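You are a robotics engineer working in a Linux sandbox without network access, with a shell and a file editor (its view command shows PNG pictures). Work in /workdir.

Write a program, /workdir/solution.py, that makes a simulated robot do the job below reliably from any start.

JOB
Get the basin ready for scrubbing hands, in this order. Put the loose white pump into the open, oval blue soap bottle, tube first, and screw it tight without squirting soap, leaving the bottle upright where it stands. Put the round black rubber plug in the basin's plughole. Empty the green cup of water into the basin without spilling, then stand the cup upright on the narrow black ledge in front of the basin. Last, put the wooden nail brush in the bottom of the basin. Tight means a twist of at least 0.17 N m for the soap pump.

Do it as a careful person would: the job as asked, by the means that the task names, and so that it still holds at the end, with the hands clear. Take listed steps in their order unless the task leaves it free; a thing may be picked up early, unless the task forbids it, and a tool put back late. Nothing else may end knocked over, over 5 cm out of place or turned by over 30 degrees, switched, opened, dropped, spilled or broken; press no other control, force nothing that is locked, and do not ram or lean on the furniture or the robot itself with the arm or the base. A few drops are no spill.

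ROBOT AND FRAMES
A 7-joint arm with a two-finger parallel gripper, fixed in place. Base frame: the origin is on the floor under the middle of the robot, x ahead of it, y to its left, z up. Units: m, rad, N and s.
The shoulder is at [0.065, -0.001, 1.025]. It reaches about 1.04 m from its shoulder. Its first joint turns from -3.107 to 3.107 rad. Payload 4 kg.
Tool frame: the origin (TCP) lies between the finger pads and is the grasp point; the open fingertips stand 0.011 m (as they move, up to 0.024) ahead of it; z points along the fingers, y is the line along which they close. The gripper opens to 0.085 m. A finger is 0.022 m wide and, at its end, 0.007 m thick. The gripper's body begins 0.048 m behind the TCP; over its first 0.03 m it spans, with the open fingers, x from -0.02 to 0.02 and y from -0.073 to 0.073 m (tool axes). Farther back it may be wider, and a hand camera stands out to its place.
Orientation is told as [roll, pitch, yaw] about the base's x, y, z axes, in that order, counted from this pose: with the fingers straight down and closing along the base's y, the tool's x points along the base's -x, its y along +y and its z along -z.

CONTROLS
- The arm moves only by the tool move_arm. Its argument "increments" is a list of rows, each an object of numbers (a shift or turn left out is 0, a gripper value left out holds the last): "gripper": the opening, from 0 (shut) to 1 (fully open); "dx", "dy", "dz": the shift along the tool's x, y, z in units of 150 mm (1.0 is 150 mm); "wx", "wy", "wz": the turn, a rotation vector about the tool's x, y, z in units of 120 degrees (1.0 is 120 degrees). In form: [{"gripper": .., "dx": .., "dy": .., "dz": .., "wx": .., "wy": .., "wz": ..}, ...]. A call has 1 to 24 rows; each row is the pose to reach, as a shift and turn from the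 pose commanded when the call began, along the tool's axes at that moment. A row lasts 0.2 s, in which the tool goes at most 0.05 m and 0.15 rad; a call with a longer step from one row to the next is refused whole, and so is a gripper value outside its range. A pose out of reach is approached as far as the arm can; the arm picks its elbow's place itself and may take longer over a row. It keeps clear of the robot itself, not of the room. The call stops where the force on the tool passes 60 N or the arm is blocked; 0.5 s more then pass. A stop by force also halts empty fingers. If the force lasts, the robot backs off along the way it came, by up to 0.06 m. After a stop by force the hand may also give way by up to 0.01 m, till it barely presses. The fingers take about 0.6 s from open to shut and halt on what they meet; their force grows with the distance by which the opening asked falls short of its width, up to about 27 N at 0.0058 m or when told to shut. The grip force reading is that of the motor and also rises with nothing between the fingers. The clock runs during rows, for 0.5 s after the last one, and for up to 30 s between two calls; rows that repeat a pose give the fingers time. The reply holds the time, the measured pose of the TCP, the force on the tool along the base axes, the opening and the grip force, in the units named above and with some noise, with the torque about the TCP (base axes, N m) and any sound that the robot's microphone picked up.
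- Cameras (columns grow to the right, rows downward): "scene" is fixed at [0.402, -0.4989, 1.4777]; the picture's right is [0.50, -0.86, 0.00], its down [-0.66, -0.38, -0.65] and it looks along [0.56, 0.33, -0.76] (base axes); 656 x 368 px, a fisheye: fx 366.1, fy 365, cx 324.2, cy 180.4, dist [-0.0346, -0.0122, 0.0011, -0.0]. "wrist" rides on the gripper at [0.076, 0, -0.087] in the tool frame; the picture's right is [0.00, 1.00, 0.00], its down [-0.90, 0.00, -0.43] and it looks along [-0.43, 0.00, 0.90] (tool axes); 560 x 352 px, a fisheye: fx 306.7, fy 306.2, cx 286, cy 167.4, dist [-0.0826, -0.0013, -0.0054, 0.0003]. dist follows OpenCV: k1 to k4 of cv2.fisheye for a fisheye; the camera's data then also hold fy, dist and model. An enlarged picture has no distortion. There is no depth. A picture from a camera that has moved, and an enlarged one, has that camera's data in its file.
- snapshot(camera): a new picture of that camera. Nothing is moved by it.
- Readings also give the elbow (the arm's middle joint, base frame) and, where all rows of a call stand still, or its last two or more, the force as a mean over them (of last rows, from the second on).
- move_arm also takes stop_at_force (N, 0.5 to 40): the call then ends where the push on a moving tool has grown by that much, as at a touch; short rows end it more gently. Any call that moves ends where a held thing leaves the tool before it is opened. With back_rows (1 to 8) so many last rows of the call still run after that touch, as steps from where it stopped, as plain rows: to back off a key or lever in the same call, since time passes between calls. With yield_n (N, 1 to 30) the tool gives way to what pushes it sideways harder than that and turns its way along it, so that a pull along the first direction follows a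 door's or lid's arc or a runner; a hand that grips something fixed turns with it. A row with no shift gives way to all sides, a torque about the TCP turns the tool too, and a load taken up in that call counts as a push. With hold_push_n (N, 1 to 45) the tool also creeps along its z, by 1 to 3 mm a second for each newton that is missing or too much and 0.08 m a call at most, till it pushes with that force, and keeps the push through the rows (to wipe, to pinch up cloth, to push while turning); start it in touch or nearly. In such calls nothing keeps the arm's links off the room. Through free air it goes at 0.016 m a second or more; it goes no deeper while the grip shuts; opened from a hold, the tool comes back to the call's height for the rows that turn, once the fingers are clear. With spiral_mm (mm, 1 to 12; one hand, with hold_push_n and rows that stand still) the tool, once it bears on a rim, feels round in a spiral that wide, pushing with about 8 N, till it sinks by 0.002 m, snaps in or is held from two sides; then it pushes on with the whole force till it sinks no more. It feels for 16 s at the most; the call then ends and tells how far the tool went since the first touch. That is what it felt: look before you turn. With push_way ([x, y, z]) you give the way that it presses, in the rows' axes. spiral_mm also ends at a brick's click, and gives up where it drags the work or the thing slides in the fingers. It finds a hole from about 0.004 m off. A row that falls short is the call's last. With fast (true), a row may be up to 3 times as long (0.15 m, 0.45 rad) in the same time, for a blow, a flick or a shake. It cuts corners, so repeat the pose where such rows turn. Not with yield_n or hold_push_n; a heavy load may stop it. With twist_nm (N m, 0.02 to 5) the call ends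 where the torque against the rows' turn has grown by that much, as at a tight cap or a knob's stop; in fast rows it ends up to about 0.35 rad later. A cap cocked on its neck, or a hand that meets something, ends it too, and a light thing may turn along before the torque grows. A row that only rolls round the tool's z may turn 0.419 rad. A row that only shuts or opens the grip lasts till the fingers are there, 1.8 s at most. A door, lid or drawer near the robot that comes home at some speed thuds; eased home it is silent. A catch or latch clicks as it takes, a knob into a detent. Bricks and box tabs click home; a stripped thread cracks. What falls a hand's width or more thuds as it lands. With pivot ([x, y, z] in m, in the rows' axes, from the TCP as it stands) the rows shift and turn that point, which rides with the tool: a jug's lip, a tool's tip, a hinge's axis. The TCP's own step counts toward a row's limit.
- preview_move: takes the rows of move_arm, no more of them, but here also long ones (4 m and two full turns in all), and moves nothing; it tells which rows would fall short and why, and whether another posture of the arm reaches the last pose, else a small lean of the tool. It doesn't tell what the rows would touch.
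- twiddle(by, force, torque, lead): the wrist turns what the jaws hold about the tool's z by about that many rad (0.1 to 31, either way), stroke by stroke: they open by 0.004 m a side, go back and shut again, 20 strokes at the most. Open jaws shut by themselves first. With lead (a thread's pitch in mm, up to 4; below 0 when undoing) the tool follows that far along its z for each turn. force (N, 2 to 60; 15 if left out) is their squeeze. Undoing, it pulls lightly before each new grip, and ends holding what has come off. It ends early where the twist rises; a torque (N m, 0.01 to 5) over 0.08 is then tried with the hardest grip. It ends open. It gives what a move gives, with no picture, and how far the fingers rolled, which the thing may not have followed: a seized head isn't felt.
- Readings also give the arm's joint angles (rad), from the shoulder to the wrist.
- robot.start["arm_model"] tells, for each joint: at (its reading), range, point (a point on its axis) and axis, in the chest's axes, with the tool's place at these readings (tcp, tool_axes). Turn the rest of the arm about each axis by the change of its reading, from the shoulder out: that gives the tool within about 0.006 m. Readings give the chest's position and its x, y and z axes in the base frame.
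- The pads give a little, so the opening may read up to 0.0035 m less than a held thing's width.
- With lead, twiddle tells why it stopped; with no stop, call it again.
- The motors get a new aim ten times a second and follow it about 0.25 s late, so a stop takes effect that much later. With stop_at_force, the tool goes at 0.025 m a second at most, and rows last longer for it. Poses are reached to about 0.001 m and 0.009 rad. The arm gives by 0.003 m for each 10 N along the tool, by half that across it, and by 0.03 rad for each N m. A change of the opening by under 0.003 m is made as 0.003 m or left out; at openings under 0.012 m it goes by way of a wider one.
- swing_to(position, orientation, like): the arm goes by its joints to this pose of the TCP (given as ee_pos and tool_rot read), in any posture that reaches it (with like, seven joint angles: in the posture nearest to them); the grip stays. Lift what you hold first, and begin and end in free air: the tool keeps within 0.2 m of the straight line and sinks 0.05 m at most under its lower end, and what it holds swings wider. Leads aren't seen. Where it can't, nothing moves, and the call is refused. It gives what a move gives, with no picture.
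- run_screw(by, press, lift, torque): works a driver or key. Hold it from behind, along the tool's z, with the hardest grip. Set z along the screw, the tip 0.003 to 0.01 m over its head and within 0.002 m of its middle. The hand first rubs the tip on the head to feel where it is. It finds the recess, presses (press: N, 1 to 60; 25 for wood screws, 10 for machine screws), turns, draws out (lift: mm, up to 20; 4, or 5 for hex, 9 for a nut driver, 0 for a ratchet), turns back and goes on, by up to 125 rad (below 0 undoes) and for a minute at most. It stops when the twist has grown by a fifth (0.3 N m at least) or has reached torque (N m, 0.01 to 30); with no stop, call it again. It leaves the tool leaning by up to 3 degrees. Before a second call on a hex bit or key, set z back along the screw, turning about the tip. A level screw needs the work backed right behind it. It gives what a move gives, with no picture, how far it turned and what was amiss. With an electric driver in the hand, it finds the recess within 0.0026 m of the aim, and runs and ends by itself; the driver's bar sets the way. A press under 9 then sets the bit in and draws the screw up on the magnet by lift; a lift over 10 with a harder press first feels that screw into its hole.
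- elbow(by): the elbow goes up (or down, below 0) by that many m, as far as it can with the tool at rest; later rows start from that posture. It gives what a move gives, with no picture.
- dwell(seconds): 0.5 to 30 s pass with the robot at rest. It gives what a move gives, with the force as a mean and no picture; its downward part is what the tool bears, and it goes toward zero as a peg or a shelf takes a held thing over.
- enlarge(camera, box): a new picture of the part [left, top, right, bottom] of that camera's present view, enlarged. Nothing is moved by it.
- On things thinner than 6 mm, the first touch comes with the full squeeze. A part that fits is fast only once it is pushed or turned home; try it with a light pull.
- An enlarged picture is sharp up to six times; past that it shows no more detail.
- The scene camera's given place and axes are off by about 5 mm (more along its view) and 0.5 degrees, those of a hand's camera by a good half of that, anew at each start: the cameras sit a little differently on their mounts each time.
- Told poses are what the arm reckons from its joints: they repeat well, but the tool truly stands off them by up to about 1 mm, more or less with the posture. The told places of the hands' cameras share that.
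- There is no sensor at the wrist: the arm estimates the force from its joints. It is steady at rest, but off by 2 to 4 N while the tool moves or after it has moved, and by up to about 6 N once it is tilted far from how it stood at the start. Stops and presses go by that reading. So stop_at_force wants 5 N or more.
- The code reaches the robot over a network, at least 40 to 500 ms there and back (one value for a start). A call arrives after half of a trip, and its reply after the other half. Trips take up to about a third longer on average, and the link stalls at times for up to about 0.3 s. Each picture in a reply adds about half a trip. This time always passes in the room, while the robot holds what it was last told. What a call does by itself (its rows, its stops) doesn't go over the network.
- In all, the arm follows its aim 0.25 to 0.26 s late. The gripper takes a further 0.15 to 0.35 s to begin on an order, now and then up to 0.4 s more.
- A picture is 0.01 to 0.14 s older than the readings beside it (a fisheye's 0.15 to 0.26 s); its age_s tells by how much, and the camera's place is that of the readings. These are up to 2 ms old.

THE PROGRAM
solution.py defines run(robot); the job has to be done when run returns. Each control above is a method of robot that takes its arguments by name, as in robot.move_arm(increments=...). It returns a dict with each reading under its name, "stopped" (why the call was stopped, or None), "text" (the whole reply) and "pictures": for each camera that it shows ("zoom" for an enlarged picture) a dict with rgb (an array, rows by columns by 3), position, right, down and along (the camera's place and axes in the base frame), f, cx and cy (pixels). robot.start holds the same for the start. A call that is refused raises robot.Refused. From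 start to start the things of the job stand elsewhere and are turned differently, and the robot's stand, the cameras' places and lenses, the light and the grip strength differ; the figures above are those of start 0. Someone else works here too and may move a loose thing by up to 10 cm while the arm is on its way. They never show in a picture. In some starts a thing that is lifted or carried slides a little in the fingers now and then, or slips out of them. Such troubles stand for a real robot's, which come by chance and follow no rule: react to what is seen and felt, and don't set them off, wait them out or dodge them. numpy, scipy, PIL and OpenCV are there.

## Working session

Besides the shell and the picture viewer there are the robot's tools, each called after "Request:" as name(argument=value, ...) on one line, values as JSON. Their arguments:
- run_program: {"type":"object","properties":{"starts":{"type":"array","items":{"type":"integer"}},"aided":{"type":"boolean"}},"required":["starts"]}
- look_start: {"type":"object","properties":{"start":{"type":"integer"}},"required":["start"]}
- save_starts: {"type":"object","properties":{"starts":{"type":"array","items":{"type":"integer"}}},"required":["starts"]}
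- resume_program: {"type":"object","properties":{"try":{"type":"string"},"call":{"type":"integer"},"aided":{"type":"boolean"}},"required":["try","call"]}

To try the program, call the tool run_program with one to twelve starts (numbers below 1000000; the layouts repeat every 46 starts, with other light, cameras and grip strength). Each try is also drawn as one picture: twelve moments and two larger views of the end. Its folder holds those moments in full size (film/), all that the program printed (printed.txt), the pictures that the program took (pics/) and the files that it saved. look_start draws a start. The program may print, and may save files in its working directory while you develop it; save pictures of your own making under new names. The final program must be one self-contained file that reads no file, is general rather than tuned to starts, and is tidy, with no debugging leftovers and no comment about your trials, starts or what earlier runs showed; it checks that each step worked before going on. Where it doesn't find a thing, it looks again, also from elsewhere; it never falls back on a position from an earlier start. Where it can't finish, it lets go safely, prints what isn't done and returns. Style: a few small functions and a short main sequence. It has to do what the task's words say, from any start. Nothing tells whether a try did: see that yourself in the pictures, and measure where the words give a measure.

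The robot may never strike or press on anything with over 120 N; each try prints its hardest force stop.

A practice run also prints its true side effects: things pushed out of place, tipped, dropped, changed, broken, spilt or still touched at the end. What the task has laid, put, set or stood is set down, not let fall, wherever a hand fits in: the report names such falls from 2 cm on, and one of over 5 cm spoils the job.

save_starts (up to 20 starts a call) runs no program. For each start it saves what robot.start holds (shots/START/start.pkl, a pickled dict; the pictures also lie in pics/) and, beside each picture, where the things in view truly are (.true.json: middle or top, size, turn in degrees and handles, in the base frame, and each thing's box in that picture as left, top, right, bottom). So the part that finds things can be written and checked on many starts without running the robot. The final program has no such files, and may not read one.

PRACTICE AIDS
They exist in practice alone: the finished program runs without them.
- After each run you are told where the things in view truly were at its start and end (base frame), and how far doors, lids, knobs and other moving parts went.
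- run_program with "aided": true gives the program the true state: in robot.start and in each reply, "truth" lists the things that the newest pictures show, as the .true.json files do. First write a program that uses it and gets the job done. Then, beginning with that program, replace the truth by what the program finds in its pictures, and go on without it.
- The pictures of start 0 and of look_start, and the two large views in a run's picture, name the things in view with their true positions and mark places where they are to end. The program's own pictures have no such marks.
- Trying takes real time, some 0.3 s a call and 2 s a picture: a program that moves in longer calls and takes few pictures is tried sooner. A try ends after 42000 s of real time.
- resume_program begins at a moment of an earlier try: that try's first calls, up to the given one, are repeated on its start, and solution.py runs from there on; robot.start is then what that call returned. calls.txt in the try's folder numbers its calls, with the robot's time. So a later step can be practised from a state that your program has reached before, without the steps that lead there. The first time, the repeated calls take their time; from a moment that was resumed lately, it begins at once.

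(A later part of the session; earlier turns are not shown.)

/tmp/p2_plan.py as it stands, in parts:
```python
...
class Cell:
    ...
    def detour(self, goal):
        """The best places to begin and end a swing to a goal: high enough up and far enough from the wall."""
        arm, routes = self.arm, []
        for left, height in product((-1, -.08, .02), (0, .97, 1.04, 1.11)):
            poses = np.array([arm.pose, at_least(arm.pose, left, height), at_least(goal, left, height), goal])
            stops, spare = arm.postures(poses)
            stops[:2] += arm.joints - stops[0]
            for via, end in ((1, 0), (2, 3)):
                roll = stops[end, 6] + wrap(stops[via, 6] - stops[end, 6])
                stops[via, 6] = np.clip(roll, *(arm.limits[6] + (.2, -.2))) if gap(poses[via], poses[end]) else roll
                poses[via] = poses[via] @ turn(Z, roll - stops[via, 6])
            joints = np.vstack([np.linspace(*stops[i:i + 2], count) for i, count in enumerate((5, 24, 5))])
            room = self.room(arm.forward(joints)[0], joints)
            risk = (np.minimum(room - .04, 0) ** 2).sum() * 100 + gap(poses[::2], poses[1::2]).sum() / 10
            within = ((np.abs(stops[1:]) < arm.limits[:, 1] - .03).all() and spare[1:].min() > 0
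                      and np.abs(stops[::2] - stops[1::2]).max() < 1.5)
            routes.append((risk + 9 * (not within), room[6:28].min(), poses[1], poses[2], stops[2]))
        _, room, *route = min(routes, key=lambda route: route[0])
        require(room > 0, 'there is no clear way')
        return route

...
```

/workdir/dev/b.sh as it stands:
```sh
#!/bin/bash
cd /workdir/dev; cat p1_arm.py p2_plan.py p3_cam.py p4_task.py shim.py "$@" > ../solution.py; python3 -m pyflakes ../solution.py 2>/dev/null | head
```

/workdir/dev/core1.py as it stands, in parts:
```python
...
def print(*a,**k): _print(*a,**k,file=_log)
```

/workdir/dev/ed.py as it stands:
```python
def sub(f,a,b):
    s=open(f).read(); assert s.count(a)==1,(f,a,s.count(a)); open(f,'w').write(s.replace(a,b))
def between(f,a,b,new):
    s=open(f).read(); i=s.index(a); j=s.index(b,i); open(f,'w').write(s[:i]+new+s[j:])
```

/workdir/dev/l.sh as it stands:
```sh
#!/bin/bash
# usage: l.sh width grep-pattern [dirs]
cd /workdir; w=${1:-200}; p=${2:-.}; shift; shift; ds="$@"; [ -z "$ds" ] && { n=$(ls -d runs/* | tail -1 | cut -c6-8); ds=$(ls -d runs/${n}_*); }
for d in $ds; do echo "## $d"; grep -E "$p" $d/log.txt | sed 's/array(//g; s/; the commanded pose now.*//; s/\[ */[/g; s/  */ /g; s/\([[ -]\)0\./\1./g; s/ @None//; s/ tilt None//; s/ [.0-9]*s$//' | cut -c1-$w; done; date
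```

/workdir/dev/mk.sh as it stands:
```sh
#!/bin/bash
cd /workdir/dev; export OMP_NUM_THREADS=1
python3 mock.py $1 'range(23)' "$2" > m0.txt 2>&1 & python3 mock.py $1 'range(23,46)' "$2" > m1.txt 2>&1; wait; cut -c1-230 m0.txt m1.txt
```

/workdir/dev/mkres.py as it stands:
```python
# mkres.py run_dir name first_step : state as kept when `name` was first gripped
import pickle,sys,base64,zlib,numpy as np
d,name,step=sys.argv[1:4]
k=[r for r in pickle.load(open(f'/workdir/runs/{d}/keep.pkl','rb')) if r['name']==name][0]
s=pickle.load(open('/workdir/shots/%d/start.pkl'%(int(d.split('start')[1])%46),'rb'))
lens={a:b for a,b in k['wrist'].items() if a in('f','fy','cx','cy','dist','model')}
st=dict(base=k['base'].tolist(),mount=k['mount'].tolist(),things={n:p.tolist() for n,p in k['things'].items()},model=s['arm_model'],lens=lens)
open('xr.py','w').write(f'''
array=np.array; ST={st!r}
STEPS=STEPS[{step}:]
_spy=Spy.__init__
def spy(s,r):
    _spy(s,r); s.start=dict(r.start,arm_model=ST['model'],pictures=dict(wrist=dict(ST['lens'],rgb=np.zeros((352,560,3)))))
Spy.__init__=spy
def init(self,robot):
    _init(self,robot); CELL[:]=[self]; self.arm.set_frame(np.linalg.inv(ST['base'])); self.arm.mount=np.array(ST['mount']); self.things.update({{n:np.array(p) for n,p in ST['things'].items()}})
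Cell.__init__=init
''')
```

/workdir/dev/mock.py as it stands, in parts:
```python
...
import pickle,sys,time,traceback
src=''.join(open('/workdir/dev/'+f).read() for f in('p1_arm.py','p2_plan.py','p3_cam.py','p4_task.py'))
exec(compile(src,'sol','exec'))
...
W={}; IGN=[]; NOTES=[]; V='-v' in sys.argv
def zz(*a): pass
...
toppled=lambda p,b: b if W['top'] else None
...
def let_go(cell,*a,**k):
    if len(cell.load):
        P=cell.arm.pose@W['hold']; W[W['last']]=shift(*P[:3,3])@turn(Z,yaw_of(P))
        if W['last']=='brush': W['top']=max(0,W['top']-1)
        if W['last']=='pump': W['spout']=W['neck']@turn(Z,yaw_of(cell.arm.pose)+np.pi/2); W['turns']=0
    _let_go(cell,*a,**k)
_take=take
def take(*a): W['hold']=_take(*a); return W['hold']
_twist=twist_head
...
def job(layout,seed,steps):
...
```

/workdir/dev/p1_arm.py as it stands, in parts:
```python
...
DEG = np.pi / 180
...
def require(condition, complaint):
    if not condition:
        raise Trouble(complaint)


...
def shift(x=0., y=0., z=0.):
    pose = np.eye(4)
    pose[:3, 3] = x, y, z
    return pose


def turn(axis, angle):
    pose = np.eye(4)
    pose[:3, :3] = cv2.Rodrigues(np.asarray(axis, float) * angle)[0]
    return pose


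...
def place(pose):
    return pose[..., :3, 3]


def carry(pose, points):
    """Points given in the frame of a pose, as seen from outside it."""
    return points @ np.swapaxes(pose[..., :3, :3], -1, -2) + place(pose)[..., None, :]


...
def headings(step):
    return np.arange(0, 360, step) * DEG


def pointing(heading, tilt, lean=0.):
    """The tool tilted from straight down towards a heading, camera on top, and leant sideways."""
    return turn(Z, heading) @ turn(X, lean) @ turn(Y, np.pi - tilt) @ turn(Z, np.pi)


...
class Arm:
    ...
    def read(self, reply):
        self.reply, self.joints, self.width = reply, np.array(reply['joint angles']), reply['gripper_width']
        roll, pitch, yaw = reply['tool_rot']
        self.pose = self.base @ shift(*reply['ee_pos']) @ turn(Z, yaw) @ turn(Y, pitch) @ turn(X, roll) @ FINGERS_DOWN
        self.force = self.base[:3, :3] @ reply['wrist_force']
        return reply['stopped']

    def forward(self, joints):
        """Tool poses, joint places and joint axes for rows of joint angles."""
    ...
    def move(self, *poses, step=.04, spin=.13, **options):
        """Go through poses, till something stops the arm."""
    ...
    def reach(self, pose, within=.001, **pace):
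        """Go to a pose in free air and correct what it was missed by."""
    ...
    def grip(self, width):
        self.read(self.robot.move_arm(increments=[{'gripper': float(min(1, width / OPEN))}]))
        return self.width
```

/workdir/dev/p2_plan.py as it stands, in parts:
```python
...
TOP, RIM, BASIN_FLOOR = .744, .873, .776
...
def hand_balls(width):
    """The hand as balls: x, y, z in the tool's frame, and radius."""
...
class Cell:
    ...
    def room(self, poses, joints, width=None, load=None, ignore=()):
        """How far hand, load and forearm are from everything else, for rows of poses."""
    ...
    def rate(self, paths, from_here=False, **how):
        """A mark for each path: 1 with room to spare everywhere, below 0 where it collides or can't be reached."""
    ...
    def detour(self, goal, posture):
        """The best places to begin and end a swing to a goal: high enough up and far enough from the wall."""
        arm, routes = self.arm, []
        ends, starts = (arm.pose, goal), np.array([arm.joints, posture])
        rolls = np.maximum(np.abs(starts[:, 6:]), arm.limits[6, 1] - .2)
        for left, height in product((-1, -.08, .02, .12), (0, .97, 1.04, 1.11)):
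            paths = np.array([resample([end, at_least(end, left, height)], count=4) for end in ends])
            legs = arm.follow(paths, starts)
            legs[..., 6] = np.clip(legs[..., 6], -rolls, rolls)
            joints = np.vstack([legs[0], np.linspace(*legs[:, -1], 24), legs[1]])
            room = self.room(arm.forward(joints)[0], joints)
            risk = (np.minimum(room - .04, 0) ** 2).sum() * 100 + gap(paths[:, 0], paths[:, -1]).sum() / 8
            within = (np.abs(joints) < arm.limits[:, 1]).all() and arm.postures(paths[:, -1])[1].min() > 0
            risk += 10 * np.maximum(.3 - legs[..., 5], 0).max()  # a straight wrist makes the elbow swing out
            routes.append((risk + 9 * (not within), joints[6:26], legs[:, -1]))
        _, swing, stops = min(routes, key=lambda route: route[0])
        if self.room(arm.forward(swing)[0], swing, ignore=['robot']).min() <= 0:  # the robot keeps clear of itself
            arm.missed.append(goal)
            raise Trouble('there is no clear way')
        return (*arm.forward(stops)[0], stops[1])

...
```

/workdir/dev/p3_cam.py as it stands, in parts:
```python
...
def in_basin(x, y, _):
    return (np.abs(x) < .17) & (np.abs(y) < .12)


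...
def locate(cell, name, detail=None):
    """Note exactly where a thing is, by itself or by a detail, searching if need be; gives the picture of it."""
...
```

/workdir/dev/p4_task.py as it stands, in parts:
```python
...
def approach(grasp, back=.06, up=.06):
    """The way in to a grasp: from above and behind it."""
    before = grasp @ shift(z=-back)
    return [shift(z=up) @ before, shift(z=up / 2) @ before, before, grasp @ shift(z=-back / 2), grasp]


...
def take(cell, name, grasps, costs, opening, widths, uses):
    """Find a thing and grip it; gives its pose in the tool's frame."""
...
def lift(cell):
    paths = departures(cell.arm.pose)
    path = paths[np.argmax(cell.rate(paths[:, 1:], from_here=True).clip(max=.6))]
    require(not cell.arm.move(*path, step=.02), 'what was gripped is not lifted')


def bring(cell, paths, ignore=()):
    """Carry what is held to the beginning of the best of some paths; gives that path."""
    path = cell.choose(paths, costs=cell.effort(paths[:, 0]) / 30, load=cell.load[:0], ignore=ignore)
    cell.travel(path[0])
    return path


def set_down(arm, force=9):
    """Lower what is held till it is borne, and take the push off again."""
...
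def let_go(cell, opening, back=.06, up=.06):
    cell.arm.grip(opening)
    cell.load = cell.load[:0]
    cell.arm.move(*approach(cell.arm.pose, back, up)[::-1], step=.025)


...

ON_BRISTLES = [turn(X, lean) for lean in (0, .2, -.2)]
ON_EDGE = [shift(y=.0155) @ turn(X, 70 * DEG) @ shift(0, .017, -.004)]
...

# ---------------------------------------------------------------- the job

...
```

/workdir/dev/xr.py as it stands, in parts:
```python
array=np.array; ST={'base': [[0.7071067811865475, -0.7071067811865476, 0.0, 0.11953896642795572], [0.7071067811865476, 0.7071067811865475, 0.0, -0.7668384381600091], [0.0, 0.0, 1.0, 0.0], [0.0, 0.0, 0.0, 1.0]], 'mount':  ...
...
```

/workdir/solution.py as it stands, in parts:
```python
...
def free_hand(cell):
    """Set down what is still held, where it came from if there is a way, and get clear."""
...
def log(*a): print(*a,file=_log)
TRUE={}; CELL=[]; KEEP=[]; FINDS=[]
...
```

```bash
cd /workdir && grep -h -B3 "held thing left" runs/076_start236/log.txt runs/06[4-9]*/log.txt runs/07[0-3]*/log.txt runs/05[5-9]*/log.txt | grep -v "^  f" | sed 's/q \[[^]]*\]//; s/the commanded.*//' | cut -c1-170
```

```text
m close_in<take<roll<exp 791.9 [-0.0682  0.0091  0.8226]  F [ 2. -1.  3.] w 0.0521 0.1 
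m grip<close_in<take<roll<ex 793.7 [-0.0679  0.0092  0.8231]  F [ 2. -1.  1.] w 0.0369 31.0 
  H brush in tool [ 1.3  0.7 -0.3] world [-0.7 -1.3  0. ] tilt 3 expected 0 @ None None
m lift<roll<exp 795.2 [-0.0608 -0.0049  0.9025]  F [ 1. -0. -1.] w 0.0239 2.1 ['stopped in row 5: the held thing left the tool; 
--
m close_in<take<roll<exp 953.9 [0.0604 0.004  0.8235]  F [1. 0. 1.] w 0.0524 0.0 
m grip<close_in<take<roll<ex 955.6 [0.0605 0.0048 0.8231]  F [1. 0. 1.] w 0.0353 30.7 
  H brush in tool [-2.1  1.7 -0.3] world [ 0.6 -2.6 -0. ] tilt 75 expected 0 @ None None
m lift<roll<exp 957.4 [ 0.0485 -0.0067  0.8943]  F [1. 0. 1.] w 0.0 23.0 ['stopped in row 5: the held thing left the tool; 
--
m take<put_plug 324.6 [ 0.1925 -0.2489  0.7874]  F [-1.  0.  1.] w 0.0397 0.1 
m grip<take<put_plug 326.0 [ 0.1924 -0.2488  0.7876]  F [-1. -0.  1.] w 0.004 37.4 
  H plug in tool [-0.4  1.6  0. ] world [ 1.  -1.3  0. ] tilt 0 expected 0 @ None None
m lift<put_plug 328.1 [ 0.1923 -0.2493  0.9149]  F [ 0.  0. -1.] w 0.0 32.7 ['stopped in row 7: the held thing left the tool; 
--
m take<move_brush<put_brush 527.8 [-0.1484 -0.2404  0.7752]  F [-0. -1.  3.] w 0.0524 0.1 
m grip<take<move_brush<put_b 529.5 [-0.1486 -0.2406  0.7751]  F [-0. -1.  3.] w 0.0361 30.5 
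  H brush in tool [-0.7 -0.8 -0.4] world [-1.  -0.6  0. ] tilt 0 expected 0 @ None None
m lift<move_brush<put_brush 531.4 [-0.1562 -0.2695  0.8765]  F [ 0. -1.  0.] w 0.0 25.2 ['stopped in row 6: the held thing left the tool; 
--
m grip<take<put_plug 403.1 [ 0.3022 -0.2818  0.7875]  F [ 1. -1.  2.] w 0.0205 29.8 
  H plug in tool [-0.4 -0.9 -0.1] world [-0.4  0.9  0. ] tilt 0 expected 0 @ None None
m lift<put_plug 406.1 [ 0.302  -0.2813  0.9579]  F [ 1. -0. -1.] w 0.0209 29.8 
m reach<travel<bring<put_plu 409.0 [ 0.0044 -0.0181  0.9833]  F [ 1. -1.  1.] w 0.0 20.6 ['heard: thud, thud', 'stopped in row 11: the held thing left the tool; 
--
m close_in<take<move_brush<p 628.3 [-0.2067 -0.2346  0.7818]  F [-2.  1. -1.] w 0.0526 0.1 
m grip<close_in<take<move_br 630.2 [-0.2065 -0.234   0.7833]  F [-3.  0.  1.] w 0.0396 29.4 
  H brush in tool [-1.4  3.6  1.5] world [-3.9  0.9  1. ] tilt 2 expected 0 @ None None
m lift<move_brush<put_brush 632.3 [-0.2062 -0.235   0.8814]  F [ 0. -0. -0.] w 0.0 22.1 ['stopped in row 6: the held thing left the tool; 
--
m close_in<take<move_brush<p 541.0 [-0.1832 -0.2107  0.7809]  F [ 1. -2. -0.] w 0.052 0.1 
m grip<close_in<take<move_br 543.0 [-0.1825 -0.2113  0.7821]  F [ 1. -1.  3.] w 0.0388 26.9 
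  H brush in tool [-0.2  2.6  1.7] world [-2.3  2.1  0. ] tilt 1 expected 0 @ None None
m lift<move_brush<put_brush 545.1 [-0.1586 -0.2366  0.8719]  F [-1. -3.  0.] w 0.0184 3.3 ['stopped in row 6: the held thing left the tool; 
--
m take<put_plug 359.1 [ 0.2037 -0.2032  0.7882]  F [1. 2. 0.] w 0.0395 0.1 
m grip<take<put_plug 360.4 [ 0.2039 -0.2033  0.7883]  F [2. 2. 0.] w 0.004 34.3 
  H plug in tool [4.4 1.  2. ] world [-2.2  4.4  0. ] tilt 1 expected 0 @ None None
m lift<put_plug 361.9 [ 0.2037 -0.2034  0.8593]  F [ 2.  1. -1.] w 0.0 30.2 ['stopped in row 4: the held thing left the tool; 
```

```bash
cd /workdir/dev && cp p4_task.py p4_076.py && cat > e.py <<'EOF'
from ed import *
f='p4_task.py'
s=open(f).read()
a=s.index('ON_BRISTLES = [turn'); b=s.index('# ---------------------------------------------------------------- the job')
s=s[:a]+'''def basin_paths(hold):
    """Ways down to the basin's floor beside the plug, with the brush on its bristles."""
    spots = [shift(.07 * np.cos(way), .06 * np.sin(way) - .006, BASIN_FLOOR + .005) @ turn(Z, way + side * DEG)
             for way in np.array([20, 0, -25, -50, 160, 180, 205, 230]) * DEG for side in (90, -90)]
    ends = [spot @ turn(X, lean) @ np.linalg.inv(hold) for spot in spots for lean in (0, .2, -.2)]
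    return np.array([[shift(z=z) @ end for z in (.15, .08, .018)] for end in ends])


def roll_paths(hold):
    """Ways down to the open counter with the brush rolled past its tipping point, and sideways away from it."""
    rolled = turn(X, 65 * DEG - np.arctan(hold[1, 2] / hold[1, 1])) @ shift(0, .017, -.004) @ np.linalg.inv(hold)
    stops = [shift(0, -.03, .15), shift(z=.08), shift(z=.018), shift(0, -.03, .018)]
    return np.array([[shift(.4, -.33, TOP) @ turn(Z, way) @ stop @ rolled for stop in stops] for way in headings(15)])


def move_brush(cell, depth, paths):
    """Grip the brush across, with the fingertips so far below its top, and set it down by one of some paths."""
    arm = cell.arm
    options = list(product((0, 180), (0, 15, -15), (0, 15, -15, 30, -30, 45, 60), (0, 12, -12, 24, -24, 33, -33),
                           (0, .02, -.02, .034, -.034)))
    grasps = np.array([shift(along, 0, .024) @ turn(X, lean * DEG) @ shift(z=.0105 - depth)
                       @ pointing((side + skew) * DEG, tilt * DEG) @ shift(z=-.0225)
                       for side, skew, tilt, lean, along in options])
    grasps[:, 2, 3] += np.maximum(.0065 - carry(grasps, hand_balls(.052)[:4, :3])[..., 2].min(1), 0)  # off the ground
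    hold = take(cell, 'brush', grasps, np.abs(options) @ [0, .01, .003, .01, 8], .052, (.026, .047), [paths])
    zz(cell, 'brush', hold)
    lift(cell)
    path = bring(cell, paths(hold))
    arm.reach(path[2], within=.002, step=.025)
    set_down(arm)
    zz(cell, 'brush', hold)
    x, y, _ = place(arm.pose @ hold)
    cell.things['brush'] = shift(x, y, BASIN_FLOOR + .005 if in_basin(x, y, 0) else TOP)
    return path


def roll_brush(cell):
    arm = cell.arm
    *_, low, aside = move_brush(cell, .013, roll_paths)
    arm.grip(arm.width + .006)
    arm.move(aside @ np.linalg.inv(low) @ arm.pose, step=.008, stop_at_force=10)
    let_go(cell, arm.width, back=0, up=.15)


def put_brush(cell):
    """Put the brush in the basin; if it has toppled, first roll it over an edge at a time till it is on its bristles."""
    for _ in range(4):
        if toppled(locate(cell, 'brush'), cell.things['brush']) is None:
            break
        roll_brush(cell)
    move_brush(cell, .023, basin_paths)
    let_go(cell, .052, back=0, up=.15)
    require(toppled(locate(cell, 'brush'), cell.things['brush']) is None, 'the brush does not stand on its bristles')
    require((np.abs(cell.things['brush'][:2, 3]) < (.11, .075)).all(), 'the brush is not in the bottom of the basin')


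'''+s[b:]
open(f,'w').write(s)
EOF
python3 e.py && sed -i "s/        if W\['last'\]=='brush': W\['top'\]=max(0,W\['top'\]-1)/        if W['last']=='brush': W['top']=max(0,W['top']-1); W['brush'][2,3]=cell.things['brush'][2,3]/" mock.py && ./mk.sh 5 '[0,100,101]'
```

```text
2 100 put_brush ROOM -0.002 roll_brush<put_brush
7 100 put_brush ROOM -0.017 reach<travel<go_over<look_at
8 100 put_brush ROOM -0.007 roll_brush<put_brush
14 100 put_brush ROOM -0.007 reach<travel<bring<move_brush
18 100 put_brush ROOM -0.002 reach<travel<bring<move_brush
21 100 put_brush ROOM -0.004 roll_brush<put_brush
7 101 put_brush ROOM -0.017 reach<travel<go_over<look_at
8 101 put_brush ROOM -0.007 roll_brush<put_brush
13 101 put_brush ROOM -0.004 roll_brush<put_brush
17 101 put_brush ROOM -0.003 roll_brush<put_brush
18 101 put_brush ROOM -0.002 roll_brush<put_brush
20 101 put_brush ROOM -0.003 roll_brush<put_brush
22 101 put_brush ROOM -0.002 roll_brush<put_brush
13 of 69 time 76
41 0 put_brush ROOM -0.004 reach<travel<bring<move_brush
27 100 put_brush ROOM -0.009 roll_brush<put_brush
28 100 put_brush ROOM -0.007 roll_brush<put_brush
33 100 put_brush ROOM -0.002 roll_brush<put_brush
42 100 put_brush ROOM -0.004 roll_brush<put_brush
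26 101 put_brush ROOM -0.004 roll_brush<put_brush
27 101 put_brush ROOM -0.002 roll_brush<put_brush
28 101 put_brush ROOM -0.005 reach<travel<bring<move_brush
39 101 put_brush ROOM -0.002 roll_brush<put_brush
41 101 put_brush ROOM -0.009 roll_brush<put_brush
45 101 put_brush ROOM -0.007 roll_brush<put_brush
11 of 69 time 77
```

```bash
cd /workdir/dev && cat > e.py <<'EOF'
from ed import *
f='p4_task.py'
sub(f,"shift(z=.018), shift(0, -.03, .018)]","shift(z=.018), shift(z=.004), shift(0, -.03, .004)]")
EOF
python3 e.py; ./mk.sh 5 '[100,101]'; python3 mock.py 5 '[7]' '[100]' -v | cut -c1-150 | tail -50; cat t46.py
```

```text
2 100 put_brush ROOM -0.003 roll_brush<put_brush
4 100 put_brush ROOM -0.007 roll_brush<put_brush
5 100 put_brush ROOM -0.008 roll_brush<put_brush
7 100 put_brush ROOM -0.017 reach<travel<go_over<look_at
8 100 put_brush ROOM -0.002 roll_brush<put_brush
14 100 put_brush ROOM -0.007 reach<travel<bring<move_brush
18 100 put_brush ROOM -0.003 reach<travel<bring<move_brush
0 101 put_brush ROOM -0.007 roll_brush<put_brush
1 101 put_brush ROOM -0.009 roll_brush<put_brush
7 101 put_brush ROOM -0.017 reach<travel<go_over<look_at
8 101 put_brush ROOM -0.005 reach<travel<take<take
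18 101 put_brush ROOM -0.004 roll_brush<put_brush
12 of 46 time 95
28 100 put_brush ROOM -0.016 reach<travel<take<take
24 101 put_brush ROOM -0.009 roll_brush<put_brush
28 101 put_brush ROOM -0.005 reach<travel<bring<move_brush
41 101 put_brush FAIL the brush cannot be gripped [take<move_brush<roll_brush<put_brush] [-0.11, -0.19, -15] | put_brush ROOM -0.007 reach<travel<go_over<look_at
44 101 put_brush ROOM -0.009 roll_brush<put_brush
45 101 put_brush FAIL the brush cannot be gripped [take<move_brush<roll_brush<put_brush] [-0.15, -0.18, 2] | put_brush ROOM -0.002 let_go<let_go<draw_out<take
6 of 46 time 97
    set_down<move_brush<roll_brush<put_brush [ 0.411 -0.34   0.782] [-1.5  1.1 -0.   1.7 -0.9  1.3  1.2]
    grip<roll_brush<put_brush [ 0.411 -0.34   0.782] [-1.5  1.1 -0.   1.7 -0.9  1.3  1.2]
    roll_brush<put_brush [ 0.411 -0.37   0.782] [-1.6  1.1 -0.   1.7 -0.9  1.3  1.2]
    grip<let_go<let_go<roll_brush<put_brush [ 0.411 -0.37   0.782] [-1.6  1.1 -0.   1.7 -0.9  1.3  1.2]
    let_go<let_go<roll_brush<put_brush [ 0.411 -0.37   0.932] [-1.6  0.8  0.   1.7 -0.8  1.5  1. ]
    reach<travel<go_over<look_at [ 0.4   -0.345  0.877] [-1.3  0.4 -0.2  2.1 -0.7  0.6  1.8]
    grip<go_over<look_at<locate<put_brush [ 0.4   -0.345  0.877] [-1.3  0.4 -0.2  2.1 -0.7  0.6  1.8]
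    reach<travel<go_over<look_at [ 0.4   -0.375  0.877] [-1.4  0.4 -0.2  2.1 -0.7  0.6  1.8]
    grip<go_over<look_at<locate<put_brush [ 0.4   -0.375  0.877] [-1.4  0.4 -0.2  2.1 -0.7  0.6  1.8]
    grip<go_over<look_at<locate<take<take [ 0.4   -0.375  0.877] [-1.4  0.4 -0.2  2.1 -0.7  0.6  1.8]
    swing<travel<take<take<move_brush<roll_b [ 0.4   -0.343  0.908] [-0.9  0.4 -0.   1.8  0.   0.9 -0.7]
    grip<take<take<move_brush<roll_brush<put [ 0.4   -0.343  0.908] [-0.9  0.4 -0.   1.8  0.   0.9 -0.7]
    close_in<take<take<move_brush [ 0.4   -0.343  0.848] [-0.9  0.5 -0.   1.9  0.   0.7 -0.7]
    close_in<take<take<move_brush [ 0.4   -0.343  0.818] [-0.9  0.6 -0.   1.9  0.   0.7 -0.7]
    close_in<take<take<move_brush [ 0.4   -0.343  0.788] [-0.9  0.6  0.   1.9 -0.   0.6 -0.7]
    grip<close_in<take<take<move_brush<roll_ [ 0.4   -0.343  0.788] [-0.9  0.6  0.   1.9 -0.   0.6 -0.7]
    lift<move_brush<roll_brush<put_brush [ 0.4   -0.343  0.958] [-0.9  0.4 -0.   1.7  0.   1.1 -0.7]
    reach<travel<bring<move_brush [ 0.4   -0.389  0.926] [-2.   0.7 -0.3  2.2 -1.2  1.   1.2]
    swing<travel<bring<move_brush<roll_brush [ 0.4   -0.389  0.926] [-1.8  0.6 -0.   2.2 -1.3  1.2  1.3]
    reach<move_brush<roll_brush<put_brush [ 0.4   -0.359  0.794] [-1.7  1.  -0.1  2.2 -1.5  1.1  1.7]
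    set_down<move_brush<roll_brush<put_brush [ 0.4   -0.359  0.778] [-1.7  1.1 -0.1  2.2 -1.5  1.1  1.7]
    grip<roll_brush<put_brush [ 0.4   -0.359  0.778] [-1.7  1.1 -0.1  2.2 -1.5  1.1  1.7]
    roll_brush<put_brush [ 0.4   -0.389  0.778] [-1.8  1.1 -0.   2.2 -1.4  1.1  1.7]
    grip<let_go<let_go<roll_brush<put_brush [ 0.4   -0.389  0.778] [-1.8  1.1 -0.   2.2 -1.4  1.1  1.7]
    let_go<let_go<roll_brush<put_brush [ 0.4   -0.389  0.928] [-1.8  0.6  0.   2.2 -1.3  1.2  1.3]
    reach<travel<go_over<look_at [ 0.4   -0.35   0.877] [-1.3  0.4 -0.1  2.1 -0.7  0.6  1.8]
    grip<go_over<look_at<locate<put_brush [ 0.4   -0.35   0.877] [-1.3  0.4 -0.1  2.1 -0.7  0.6  1.8]
    reach<travel<go_over<look_at [ 0.4   -0.38   0.877] [-1.4  0.4 -0.1  2.1 -0.7  0.6  1.9]
    grip<go_over<look_at<locate<put_brush [ 0.4   -0.38   0.877] [-1.4  0.4 -0.1  2.1 -0.7  0.6  1.9]
    grip<go_over<look_at<locate<take<take [ 0.4   -0.38   0.877] [-1.4  0.4 -0.1  2.1 -0.7  0.6  1.9]
    swing<travel<take<take<move_brush<put_br [ 0.42  -0.349  0.898] [-0.9  0.5 -0.   1.8  0.   0.9 -0.6]
    grip<take<take<move_brush<put_brush [ 0.42  -0.349  0.898] [-0.9  0.5 -0.   1.8  0.   0.9 -0.6]
    close_in<take<take<move_brush [ 0.42  -0.349  0.838] [-0.9  0.6 -0.   1.8  0.   0.7 -0.6]
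    close_in<take<take<move_brush [ 0.42  -0.349  0.808] [-0.9  0.6  0.   1.9 -0.   0.7 -0.6]
    close_in<take<take<move_brush [ 0.42  -0.349  0.778] [-0.9  0.7  0.   1.9 -0.   0.6 -0.6]
    grip<close_in<take<take<move_brush<put_b [ 0.42  -0.349  0.778] [-0.9  0.7  0.   1.9 -0.   0.6 -0.6]
    lift<move_brush<put_brush [ 0.42  -0.349  0.948] [-0.9  0.4 -0.   1.7  0.   1.1 -0.6]
    reach<travel<bring<move_brush [ 0.42  -0.349  1.04 ] [-0.9  0.3  0.   1.5 -0.   1.3 -0.6]
    swing<travel<bring<move_brush<put_brush [-0.077  0.014  1.04 ] [ 0.3  1.   0.   0.3  0.2  1.9 -0.3]
    reach<travel<bring<move_brush [-0.077  0.014  0.964] [ 0.3  0.9  0.   0.6  0.2  1.6 -0.3]
    reach<move_brush<put_brush [-0.077  0.014  0.832] [ 0.3  1.   0.   0.9  0.2  1.3 -0.4]
    set_down<move_brush<put_brush [-0.077  0.014  0.816] [ 0.3  1.   0.   0.9  0.2  1.3 -0.4]
    grip<let_go<let_go<put_brush [-0.077  0.014  0.816] [ 0.3  1.   0.   0.9  0.2  1.3 -0.4]
    let_go<let_go<put_brush [-0.077  0.014  0.966] [ 0.3  0.9  0.   0.6  0.2  1.6 -0.3]
    reach<travel<go_over<look_at [0.12  0.013 1.11 ] [0.  0.9 0.  0.2 0.2 2.  0.1]
    swing<travel<go_over<look_at<locate<put_ [ 0.12  -0.036  1.11 ] [-0.1  0.3 -0.1  1.4  0.2  1.  -0.3]
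    reach<travel<go_over<look_at [-0.078 -0.036  0.914] [ 0.4  0.6 -0.   1.6  0.5  0.6 -1. ]
    grip<go_over<look_at<locate<put_brush [-0.078 -0.036  0.914] [ 0.4  0.6 -0.   1.6  0.5  0.6 -1. ]
7 100 put_brush ROOM -0.017 reach<travel<go_over<look_at
1 of 1 time 100
import sys; A=sys.argv[1:]; sys.argv=sys.argv[:1]
exec(open('mock.py').read().split("if __name__")[0])
_watch=Mock.watch
def watch(s,qs):
    old=s.low[0]; _watch(s,qs)
    if s.low[0]<min(old,-.001):
        c=s.cell; qs=np.array(qs); P,pv,_=c.arm.forward(qs)
        hb=hand_balls(s.w); balls=np.vstack([hb,c.load]); pts=carry(P,balls[:,:3]); d=c.clearance(pts,['neck','spout'])-balls[:,3]
        i,j=np.unravel_index(d.argmin(),d.shape); fa=np.linspace(pv[:,3],pv[:,5],5); f=c.clearance(fa)-.06; k,m=np.unravel_index(f.argmin(),f.shape)
        print('  ',s.low[1],'hand %.3f'%d.min(),'ball',balls[j],'load' if j>=len(hb) else '','at',pts[i,j],'row',i,len(qs),'| forearm %.3f'%f.min(),fa[k,m],k,'q',qs[0].round(1),qs[-1].round(1))
Mock.watch=watch
for a in A:
    l,s,st=a.split(','); print(a); print(job(int(l),int(s),list(map(int,st)))[0])
```

```bash
cd /workdir/dev && python3 t46.py 7,100,5 28,100,5 14,100,5 41,101,5 41,0,5 1,101,5 5,100,5 | cut -c1-250
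```

```text
7,100,5
   watch<reach<travel<go_over hand -0.017 ball [ 0.08  -0.008 -0.102  0.023]  at [-0.021  0.094  1.126] row 2 7 | forearm 0.050 [-0.11   0.014  1.29 ] 4 q [ 0.3  0.9  0.   0.6  0.2  1.6 -0.3] [0.  0.9 0.  0.2 0.2 2.  0.1]
['put_brush ROOM -0.017 watch<reach<travel<go_over']
28,100,5
   watch<reach<travel<take hand 0.027 ball [-0.008  0.046  0.008  0.004]  at [-0.096 -0.196  0.894] row 7 8 | forearm -0.016 [ 0.027 -0.578  1.434] 0 q [ 0.2 -0.  -0.2  2.2 -1.   0.8 -3. ] [ 1.7  0.4  0.6  2.5 -2.5  0.6 -3.1]
['put_brush ROOM -0.016 watch<reach<travel<take']
14,100,5
   watch<reach<travel<take hand 0.017 ball [-0.04   0.    -0.103  0.022]  at [-0.236 -0.282  0.985] row 9 10 | forearm -0.006 [ 0.023 -0.536  1.426] 0 q [ 1.4 -0.2  0.3  2.1  0.4  0.7  2.8] [ 1.7  0.5 -0.1  2.   1.2  0.6  2.3]
   watch<reach<travel<bring hand 0.009 ball [ 0.     0.    -0.23   0.044]  at [-0.168 -0.371  1.148] row 0 9 | forearm -0.007 [ 0.024 -0.538  1.427] 0 q [ 1.6  0.3 -0.1  2.   1.   0.7  2.5] [ 1.3 -0.3  0.3  2.1  0.3  0.7  2.9]
['put_brush ROOM -0.007 watch<reach<travel<bring']
41,101,5
   watch<reach<travel<go_over hand 0.068 ball [ 0.055 -0.025 -0.154  0.024]  at [-0.129 -0.32   1.101] row 0 8 | forearm -0.007 [ 0.056 -0.58   1.421] 0 q [ 1.7  0.3 -0.   2.   0.9  0.7 -1.8] [ 1.3 -0.2  0.2  2.   0.4  0.8 -0.7]
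['put_brush FAIL the brush cannot be gripped [take<move_brush<roll_brush<put_brush] [-0.11, -0.19, -15]', 'put_brush ROOM -0.007 watch<reach<travel<go_over']
41,0,5
   watch<reach<travel<bring hand 0.028 ball [ 0.     0.    -0.23   0.044]  at [-0.151 -0.381  1.144] row 0 10 | forearm -0.004 [ 0.07  -0.58   1.425] 0 q [ 1.6  0.4 -0.1  1.9  0.9  0.6  2.6] [ 1.2 -0.1  0.2  2.   0.2  0.7  2.8]
['put_brush ROOM -0.004 watch<reach<travel<bring']
1,101,5
   watch<roll_brush<put_brush hand -0.028 ball [-0.001  0.     0.027  0.017] load at [ 0.388 -0.333  0.767] row 0 4 | forearm 0.014 [ 0.069 -0.332  0.924] 4 q [0.9 1.1 0.1 2.3 1.6 1.  1.2] [0.9 1.1 0.  2.3 1.5 1.  1.2]
['put_brush ROOM -0.009 watch<roll_brush<put_brush']
5,100,5
   watch<roll_brush<put_brush hand -0.028 ball [ 0.014 -0.003  0.024  0.017] load at [ 0.428 -0.329  0.767] row 1 4 | forearm 0.015 [ 0.591 -0.591  0.924] 4 q [-0.6  1.1 -0.   1.5 -1.1  1.3 -2.2] [-0.6  1.1 -0.   1.5 -1.   1.3 -2.2]
['put_brush ROOM -0.008 watch<roll_brush<put_brush']
```

```bash
cd /workdir/dev && cat > e.py <<'EOF'
from ed import *
f='p2_plan.py'
sub(f,"product((-1, -.08, .02, .12), (0,","product((-1, -.08, .02), (0,")
sub(f,"routes.append((risk + 9 * (not within), joints[6:26], legs[:, -1]))","routes.append((risk + 9 * (not within), np.vstack([arm.joints, joints[6:26]]), legs[:, -1]))")
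sub(f,"""        if self.room(arm.forward(swing)[0], swing, ignore=['robot']).min() <= 0:  # the robot keeps clear of itself
""","""        room = self.room(arm.forward(swing)[0], swing, ignore=['robot'])  # the robot keeps clear of itself
        if room.min() < min(room[0], 0):
""")
sub('mock.py',"_take=take\n","""_draw=draw_out
def draw_out(cell,name):
    _draw(cell,name); W[name]=cell.things[name]; NOTES.append('drawn')
_take=take
""")
EOF
python3 e.py; ./mk.sh 5 '[100,101,102,103]' | grep -v "ROOM -0.00. roll_brush<put_brush$"
```

```text
14 100 put_brush ROOM -0.006 reach<travel<bring<move_brush
19 102 put_brush ROOM -0.008 roll_brush<put_brush | drawn
7 103 drawn
14 of 92 time 95
28 101 put_brush ROOM -0.006 reach<travel<bring<move_brush
36 101 put_brush ROOM -0.005 lift<move_brush<roll_brush<put_brush
41 101 put_brush ROOM -0.009 roll_brush<put_brush | drawn
45 101 put_brush ROOM -0.008 roll_brush<put_brush | drawn
27 102 drawn
32 102 put_brush ROOM -0.013 reach<travel<bring<move_brush
34 102 put_brush ROOM -0.006 reach<travel<bring<move_brush
40 103 drawn
13 of 92 time 95
```

```bash
cd /workdir/dev && grep -n "room\[0\]\|def roll_paths\|def roll_brush" p*.py && python3 mkres.py 065_start236 brush 5 && cat >> xr.py <<'EOF'
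_orient=orient
def orient(picture,name,pose):
    P=_orient(picture,name,pose)
    return P@turn(Z,np.pi) if TRUE.get('flip') else P
def exp(cell):
    cell.things['brush']=shift(-.0635,.0172,.781); cell.things['plug']=cell.things['plughole']
    was=None; drawn=0
    for k in range(16):
        try:
            pic=locate(cell,'brush'); t=TRUE['brush']['tilt']; state='up' if t<30 else 'side' if t<130 else 'back'
            seen=toppled(pic,cell.things['brush']) is not None
            if k and (state,drawn) in(('up',0),('side',1)):
                a=np.array(TRUE['brush']['centre']); draw_out(cell,'brush'); drawn+=1; locate(cell,'brush')
                log('  R drawn',np.array(TRUE['brush']['centre'])-a,TRUE['brush']['tilt'])
            TRUE['flip']=state=='side' and was=='up' and (k//3)%2
            was=state
            log('  R try',k,state,t,'seen toppled',seen,'flip',TRUE['flip'])
            roll_brush(cell)
        except Trouble as e:
            log('  R',e); free_hand(cell)
        TRUE['flip']=False
    put_brush(cell)
STEPS=[(exp,[],'x')]
EOF
./b.sh xr.py; python3 -c "import ast;ast.parse(open('/workdir/solution.py').read())"
```

```text
p2_plan.py:142:        if room.min() < min(room[0], 0):
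p4_task.py:429:def roll_paths(hold):
p4_task.py:457:def roll_brush(cell):
```

Request:
resume_program(try="065_start236", call=352, aided=true)

```text
start 236: the program ran to its end; ended at 1596 s after 551 calls; force stops 0; side effects: none; picture: runs/077_start236/film.png
truly, at the start (base frame, m): blue soap bottle middle [0.289, 0.441, 0.805], turned -51.0 degrees; rubber basin plug middle [0.401, 0.296, 0.763], turned -152.0 degrees; plughole top [0.454, 0.62, 0.772], turned -45.0 degrees; plastic cup middle [0.554, 0.321, 0.794], turned 95.0 degrees; white basin middle [0.457, 0.627, 0.808], turned -45.0 degrees; basin ledge top [0.284, 0.454, 0.744], turned -45.0 degrees; nail brush middle [0.232, 0.516, 0.761], turned -150.0 degrees; basin top [0.457, 0.627, 0.78], turned -45.0 degrees
truly, at the end (base frame, m): blue soap bottle middle [0.296, 0.446, 0.805], turned -55.0 degrees; rubber basin plug middle [0.454, 0.621, 0.791], turned 76.0 degrees; plughole top [0.454, 0.62, 0.772], turned -45.0 degrees; plastic cup middle [0.361, 0.374, 0.794], turned 118.0 degrees; white basin middle [0.457, 0.627, 0.808], turned -45.0 degrees; nail brush middle [0.398, 0.652, 0.798], turned -110.0 degrees; basin top [0.457, 0.627, 0.78], turned -45.0 degrees; soap pump head middle [0.295, 0.454, 0.895], slid to -0.0 (shut 0.0, open 0.011); soap pump middle [0.296, 0.446, 0.813], turned -175.0 degrees; tap knob middle [0.532, 0.697, 1.034], turned to 0.0 degrees (shut 0.0, open 90.0)
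truly, parts that move: tap knob turns from 0 (shut) to 90 (open) degrees: 0 at the start, 0 to 0 on the way, 0 at the end; soap pump head slides from 0 (shut) to 11 (open) mm: -0 at the start, -0 to -0 on the way, -0 at the end; spare pump head slides from 0 (shut) to 11 (open) mm: -0 at the start, -0 to -0 on the way, -0 at the end
```

```bash
cd /workdir && dev/l.sh 150 '^  R|leant|^  H|!!' | sed 's/in tool.*tilt/tilt/; s/ None//g' | head -90
```

```text
## runs/077_start236
 R try 0 back 177 seen toppled True flip False
 H brush tilt 169 expected 0 @
 H brush tilt 115 expected 53 @
 R try 1 side 90 seen toppled True flip False
 H brush tilt 90 expected 0 @
 H brush tilt 25 expected 65 @
 R drawn [-.049 .005 . ] 0
 R try 2 up 0 seen toppled False flip False
 H brush tilt 0 expected 0 @
 H brush tilt 65 expected 65 @
 R drawn [-.046 .008 .001] 90
 R try 3 side 77 seen toppled True flip 1
 H brush tilt 88 expected 0 @
 H brush tilt 153 expected 65 @
 R try 4 back 180 seen toppled True flip False
 H brush tilt 180 expected 0 @
!! what was gripped is not lifted lift<move_brush<roll_brush
 R what was gripped is not lifted
 R try 5 back 180 seen toppled True flip False
 H brush tilt 180 expected 0 @
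!! what was gripped is not lifted lift<move_brush<roll_brush
 R what was gripped is not lifted
 R try 6 back 180 seen toppled True flip False
 H brush tilt 179 expected 0 @
!! what was gripped is not lifted lift<move_brush<roll_brush
 R what was gripped is not lifted
 R try 7 back 180 seen toppled True flip False
 H brush tilt 180 expected 0 @
!! the arm was stopped on its way swing<travel<bring<move_br
 R the arm was stopped on its way
 R try 8 side 90 seen toppled True flip False
 H brush tilt 90 expected 0 @
 H brush tilt 25 expected 65 @
 R try 9 up 0 seen toppled False flip False
 H brush tilt 0 expected 0 @
 H brush tilt 64 expected 65 @
 R try 10 side 77 seen toppled True flip 1
 H brush tilt 78 expected 0 @
 H brush tilt 146 expected 65 @
 R try 11 back 180 seen toppled True flip False
 H brush tilt 179 expected 0 @
 H brush tilt 114 expected 65 @
 R try 12 side 90 seen toppled True flip False
 H brush tilt 91 expected 0 @
 H brush tilt 25 expected 65 @
 R try 13 back 180 seen toppled True flip False
 H brush tilt 180 expected 0 @
!! the arm was stopped on its way swing<travel<bring<move_br
 R the arm was stopped on its way
 R try 14 back 180 seen toppled True flip False
 H brush tilt 179 expected 0 @
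 H brush tilt 115 expected 64 @
 R try 15 side 90 seen toppled True flip False
 H brush tilt 90 expected 0 @
!! what was gripped is not lifted lift<move_brush<roll_brush
 R what was gripped is not lifted
 H brush tilt 90 expected 0 @
 H brush tilt 25 expected 65 @
 H brush tilt 0 expected 0 @
 H brush tilt 11 expected 12 @
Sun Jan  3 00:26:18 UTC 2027
```

```bash
cd /workdir && grep -B4 -A3 "stopped on its way swing" runs/077_start236/log.txt | grep -v "^  f" | sed 's/the commanded.*//' | cut -c1-220; sed -n '/R try 12/,/R try 13/p' runs/077_start236/log.txt | grep -v "^  f still" | cut -c1-200 | tail -18; grep -B3 "not lifted lift" runs/077_start236/log.txt | grep "^m" | cut -c1-200
```

```text
m grip<close_in<take<move_br 1066.5 [ 0.3946 -0.3549  0.7881] q [ 0.2  0.7  0.   1.9 -0.   0.6 -0.9] F [-0. -0.  2.] w 0.0281 31.0 
  H brush in tool [1.8 0.3 0. ] world [ 1.9 -0.   0. ] tilt 180 expected 0 @ None None
m lift<move_brush<roll_brush 1069.2 [ 0.3938 -0.3549  0.9586] q [ 0.2  0.4  0.   1.7 -0.   1.1 -0.9] F [ 0. -0. -1.] w 0.0281 31.1 
m swing<travel<bring<move_br 1072.2 [ 0.3516 -0.3925  0.9165] q [ 0.1  0.3 -0.   2.1 -0.3  0.7 -0.4] F [ 1. -0. -0.] w 0.0 25.0 ['heard: thud', 'stopped: the held thing left the tool; 
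!! the arm was stopped on its way swing<travel<bring<move_br
  R the arm was stopped on its way
m press<free_hand<exp 1073.5 [ 0.3515 -0.3924  0.9142] q [ 0.1  0.3 -0.   2.1 -0.3  0.7 -0.4] F [ 1. -1.  0.] w 0.0 24.3 
m grip<free_hand<exp 1074.3 [ 0.3516 -0.3924  0.9143] q [ 0.1  0.3 -0.   2.1 -0.3  0.7 -0.4] F [ 1. -1.  0.] w 0.0 24.9 
--
m grip<close_in<take<move_br 1382.9 [ 0.3843 -0.2803  0.7879] q [ 0.3  0.8  0.   1.7 -0.   0.7 -0.8] F [ 2. -1.  2.] w 0.0281 30.6 
  H brush in tool [ 1.6 -0.5  0. ] world [ 1.4  0.9 -0. ] tilt 180 expected 0 @ None None
m lift<move_brush<roll_brush 1385.7 [ 0.3849 -0.2796  0.9584] q [ 0.3  0.5  0.   1.5 -0.   1.2 -0.8] F [ 2.  0. -1.] w 0.0281 30.4 
m swing<travel<bring<move_br 1387.6 [ 0.3843 -0.2976  0.9431] q [ 0.3  0.5  0.   1.6 -0.   1.  -0.8] F [-0.  1.  0.] w 0.0 24.0 ['heard: thud', 'stopped: the held thing left the tool; 
!! the arm was stopped on its way swing<travel<bring<move_br
  R the arm was stopped on its way
m press<free_hand<exp 1388.9 [ 0.3836 -0.2971  0.9432] q [ 0.3  0.5  0.   1.6 -0.   1.  -0.8] F [-1. -0.  0.] w 0.0 24.2 
m grip<free_hand<exp 1389.7 [ 0.3836 -0.2971  0.9433] q [ 0.3  0.5  0.   1.6 -0.   1.  -0.8] F [-1. -0.  0.] w 0.0 24.6 
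m roll_brush<exp 1336.8 [ 0.415  -0.3868  0.7801] q [-0.6  1.1  0.   2.2 -1.6  1.1  1.7] F [ 1. -0.  1.] w 0.0399 0.0 
m grip<let_go<roll_brush<exp 1337.6 [ 0.415  -0.3868  0.7802] q [-0.6  1.1  0.   2.2 -1.6  1.1  1.7] F [ 1. -0.  1.] w 0.0399 0.2 
m let_go<roll_brush<exp 1339.7 [ 0.4155 -0.3866  0.9307] q [-0.6  0.6  0.   2.2 -1.4  1.2  1.3] F [ 0. -2. -1.] w 0.0399 0.0 
m reach<travel<go_over<look_ 1343.0 [ 0.4056 -0.3487  0.8768] q [-0.1  0.4 -0.   2.  -0.7  0.6  1.7] F [ 1. -2.  1.] w 0.0399 0.0 
m grip<go_over<look_at<locat 1344.2 [ 0.4061 -0.3493  0.8769] q [-0.1  0.4 -0.   2.  -0.7  0.6  1.7] F [ 0. -1.  1.] w 0.0851 0.0 
  f look_at<locate<exp brush 0.40 [ 0.3692 -0.2863] 14 off 43.6 err [-16.9  -6.7] -1  z 0.761 tilt 180 @None 0.4s
m reach<travel<go_over<look_ 1345.9 [ 0.3839 -0.3134  0.8766] q [-0.   0.5 -0.1  1.9 -0.6  0.7  1.8] F [ 2. -2.  1.] w 0.0851 0.0 
m grip<go_over<look_at<locat 1346.7 [ 0.3842 -0.3138  0.8763] q [-0.1  0.5 -0.1  1.9 -0.6  0.7  1.8] F [ 2. -2.  1.] w 0.0851 0.0 
  f look_at<locate<exp brush 0.57 [ 0.3839 -0.2807] 14 off 15.7 err [-2.2 -1. ] 0  z 0.761 tilt 180 @None 0.4s
m reach<travel<go_over<surve 1349.8 [ 0.1702 -0.2714  1.0832] q [ 1.4  0.2  0.7  1.6 -0.2  1.1  0.2] F [ 1. -0.  1.] w 0.0851 0.1 
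m swing<travel<go_over<surve 1352.5 [ 0.1701 -0.2719  1.0829] q [ 0.8  0.1  0.   1.6 -0.   1.1  0. ] F [0. 1. 1.] w 0.0851 0.1 
m grip<go_over<survey<locate 1354.1 [ 0.17   -0.2719  1.0837] q [ 0.8  0.1  0.   1.6 -0.   1.1  0. ] F [ 0. -0.  0.] w 0.0 22.9 
  f survey<locate<exp brush 0.85 [ 0.3806 -0.2759] 12 off 233.1 err [-5.6  3.7] -2  z 0.761 tilt 180 @None 0.6s
m reach<travel<go_over<look_ 1357.2 [ 0.3889 -0.3043  0.8753] q [-0.2  0.5 -0.3  2.  -0.5  0.5  1.4] F [0. 1. 2.] w 0.0 22.6 
m swing<travel<go_over<look_ 1358.8 [ 0.3887 -0.306   0.8764] q [ 0.1  0.5  0.   2.  -0.8  0.6  1.6] F [0. 0. 0.] w 0.0 23.0 
m grip<go_over<look_at<locat 1360.5 [ 0.389  -0.3059  0.8767] q [ 0.1  0.5  0.   2.  -0.8  0.6  1.6] F [0. 0. 0.] w 0.0851 0.0 
  f look_at<locate<exp brush 0.57 [ 0.3849 -0.2801] 14 off 6.0 err [-1.2 -0.4] 0  z 0.761 tilt 180 @None 0.4s
  R try 13 back 180 seen toppled True flip False
m grip<close_in<take<move_br 940.7 [ 0.4057 -0.3446  0.788 ] q [ 0.2  0.7  0.   1.8 -0.   0.6 -0.7] F [-0. -0.  1.] w 0.0281 30.9 
m lift<move_brush<roll_brush 943.2 [ 0.4046 -0.3449  0.9434] q [ 0.2  0.4  0.   1.7 -0.   1.1 -0.8] F [1. 0. 1.] w 0.0 25.0 ['heard: thud', 'stopped in row 9: the held thing left the tool; the command
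m grip<close_in<take<move_br 983.1 [ 0.3957 -0.347   0.7882] q [ 0.2  0.7  0.   1.9 -0.   0.6 -0.8] F [ 1. -0.  1.] w 0.0281 30.9 
m lift<move_brush<roll_brush 984.6 [ 0.3957 -0.3465  0.8591] q [ 0.2  0.5  0.   1.8 -0.   0.8 -0.8] F [ 1. -0.  0.] w 0.0 22.7 ['stopped in row 4: the held thing left the tool; the commanded pose is n
m grip<close_in<take<move_br 1024.8 [ 0.3996 -0.352   0.7884] q [ 0.2  0.7  0.   1.9 -0.   0.6 -0.8] F [ 0. -1.  1.] w 0.0281 30.7 
m lift<move_brush<roll_brush 1026.6 [ 0.3997 -0.3513  0.8683] q [ 0.2  0.5  0.   1.8 -0.   0.8 -0.8] F [ 2. -1. -1.] w 0.0 24.2 ['stopped in row 5: the held thing left the tool; the commanded pose is 
m grip<close_in<take<move_br 1475.0 [ 0.4102 -0.3427  0.7877] q [ 0.2  0.7  0.   1.8 -0.   0.6 -0.5] F [ 2. -0.  4.] w 0.0338 30.7 
m lift<move_brush<roll_brush 1476.8 [ 0.4098 -0.3429  0.8871] q [ 0.2  0.5  0.   1.7 -0.   0.9 -0.5] F [ 1. -1. -2.] w 0.0 20.1 ['stopped in row 6: the held thing left the tool; the commanded pose is 
```

```bash
cd /workdir && for f in $(grep -l "held thing left" runs/*/log.txt); do grep -H "held thing left" $f | grep -i "plug\|pump\|cup" | cut -c1-75; done | head -30; grep -H "^  f.* plug " runs/*/log.txt | grep -v "tilt [0-9] \|tilt None" | awk '{print $1, $(NF-2), $(NF-3)}' | sort | uniq -c | head -20
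```

```text
runs/045_start217/log.txt:m lift<put_plug 627.6 [ 0.2468 -0.2456  0.8814] q
runs/059_start229/log.txt:m lift<put_plug 361.9 [ 0.2037 -0.2034  0.8593] q
runs/065_start235/log.txt:m lift<put_plug 328.1 [ 0.1923 -0.2493  0.9149] q
      1 runs/034_start213/log.txt: 13 tilt
      1 runs/034_start214/log.txt: 13 tilt
      1 runs/034_start216/log.txt: 14 tilt
     27 runs/034_start218/log.txt: 12 tilt
```

```bash
cd /workdir/dev && sed -i 's/move_brush(cell, .023, basin_paths)/move_brush(cell, .026, basin_paths)/' p4_task.py && time ./mk.sh 12345 '[0,1]'
```

```text
4 1 put_plug FAIL there is no way to take the plug [take<take<put_plug] [0.28, -0.19, 169]
6 1 put_brush ROOM -0.003 reach<travel<bring<move_brush
19 1 insert_pump ROOM -0.004 let_go<let_go<insert_pump
20 1 drawn
4 of 46 time 308
44 0 insert_pump ROOM -0.004 let_go<let_go<insert_pump
24 1 insert_pump ROOM -0.004 let_go<let_go<insert_pump
2 of 46 time 310
real	3m27.812s
user	6m42.786s
sys	0m2.118s
```

```bash
cd /workdir/dev && cat > t61.py <<'EOF'
import sys; A=sys.argv[1:]; sys.argv=sys.argv[:1]
exec(open('mock.py').read().split("if __name__")[0])
_pg=plan_grasp
def plan_grasp(cell,name,grasps,costs,opening,uses):
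    g=_pg(cell,name,grasps,costs,opening,uses)
    if g is None:
        print({k:place(v)[:2].round(3).tolist() for k,v in cell.things.items()},cell.arm.pivots[1])
        paths = np.array([approach(cell.things[name] @ grasp) for grasp in grasps])
        print(np.sort(cell.rate(paths,width=opening,ignore=[name]))[-5:], np.sort(cell.rate(paths,width=.025,ignore=[name]))[-5:], np.sort(cell.rate(paths,width=opening,ignore=[name,'cup']))[-5:])
    return g
for a in A:
    l,s,st=a.split(','); print(a); print(job(int(l),int(s),list(map(int,st)))[0])
EOF
python3 t61.py 4,1,3; ./mk.sh 34 '[2,3,4,5]'
```

```text
4,1,3
{'plughole': [0.003, -0.006], 'bottle': [0.013, -0.25], 'spout': [0.013, -0.25], 'plug': [0.276, -0.186], 'cup': [0.292, -0.16], 'brush': [-0.066, -0.222]} [ 0.116 -0.727  1.025]
[-0.453 -0.449 -0.433 -0.419 -0.404] [-0.648 -0.646 -0.634 -0.62  -0.608] [1. 1. 1. 1. 1.]
['put_plug FAIL there is no way to take the plug [take<take<put_plug] [0.28, -0.19, 169]']
0 of 92 time 89
0 of 92 time 91
```

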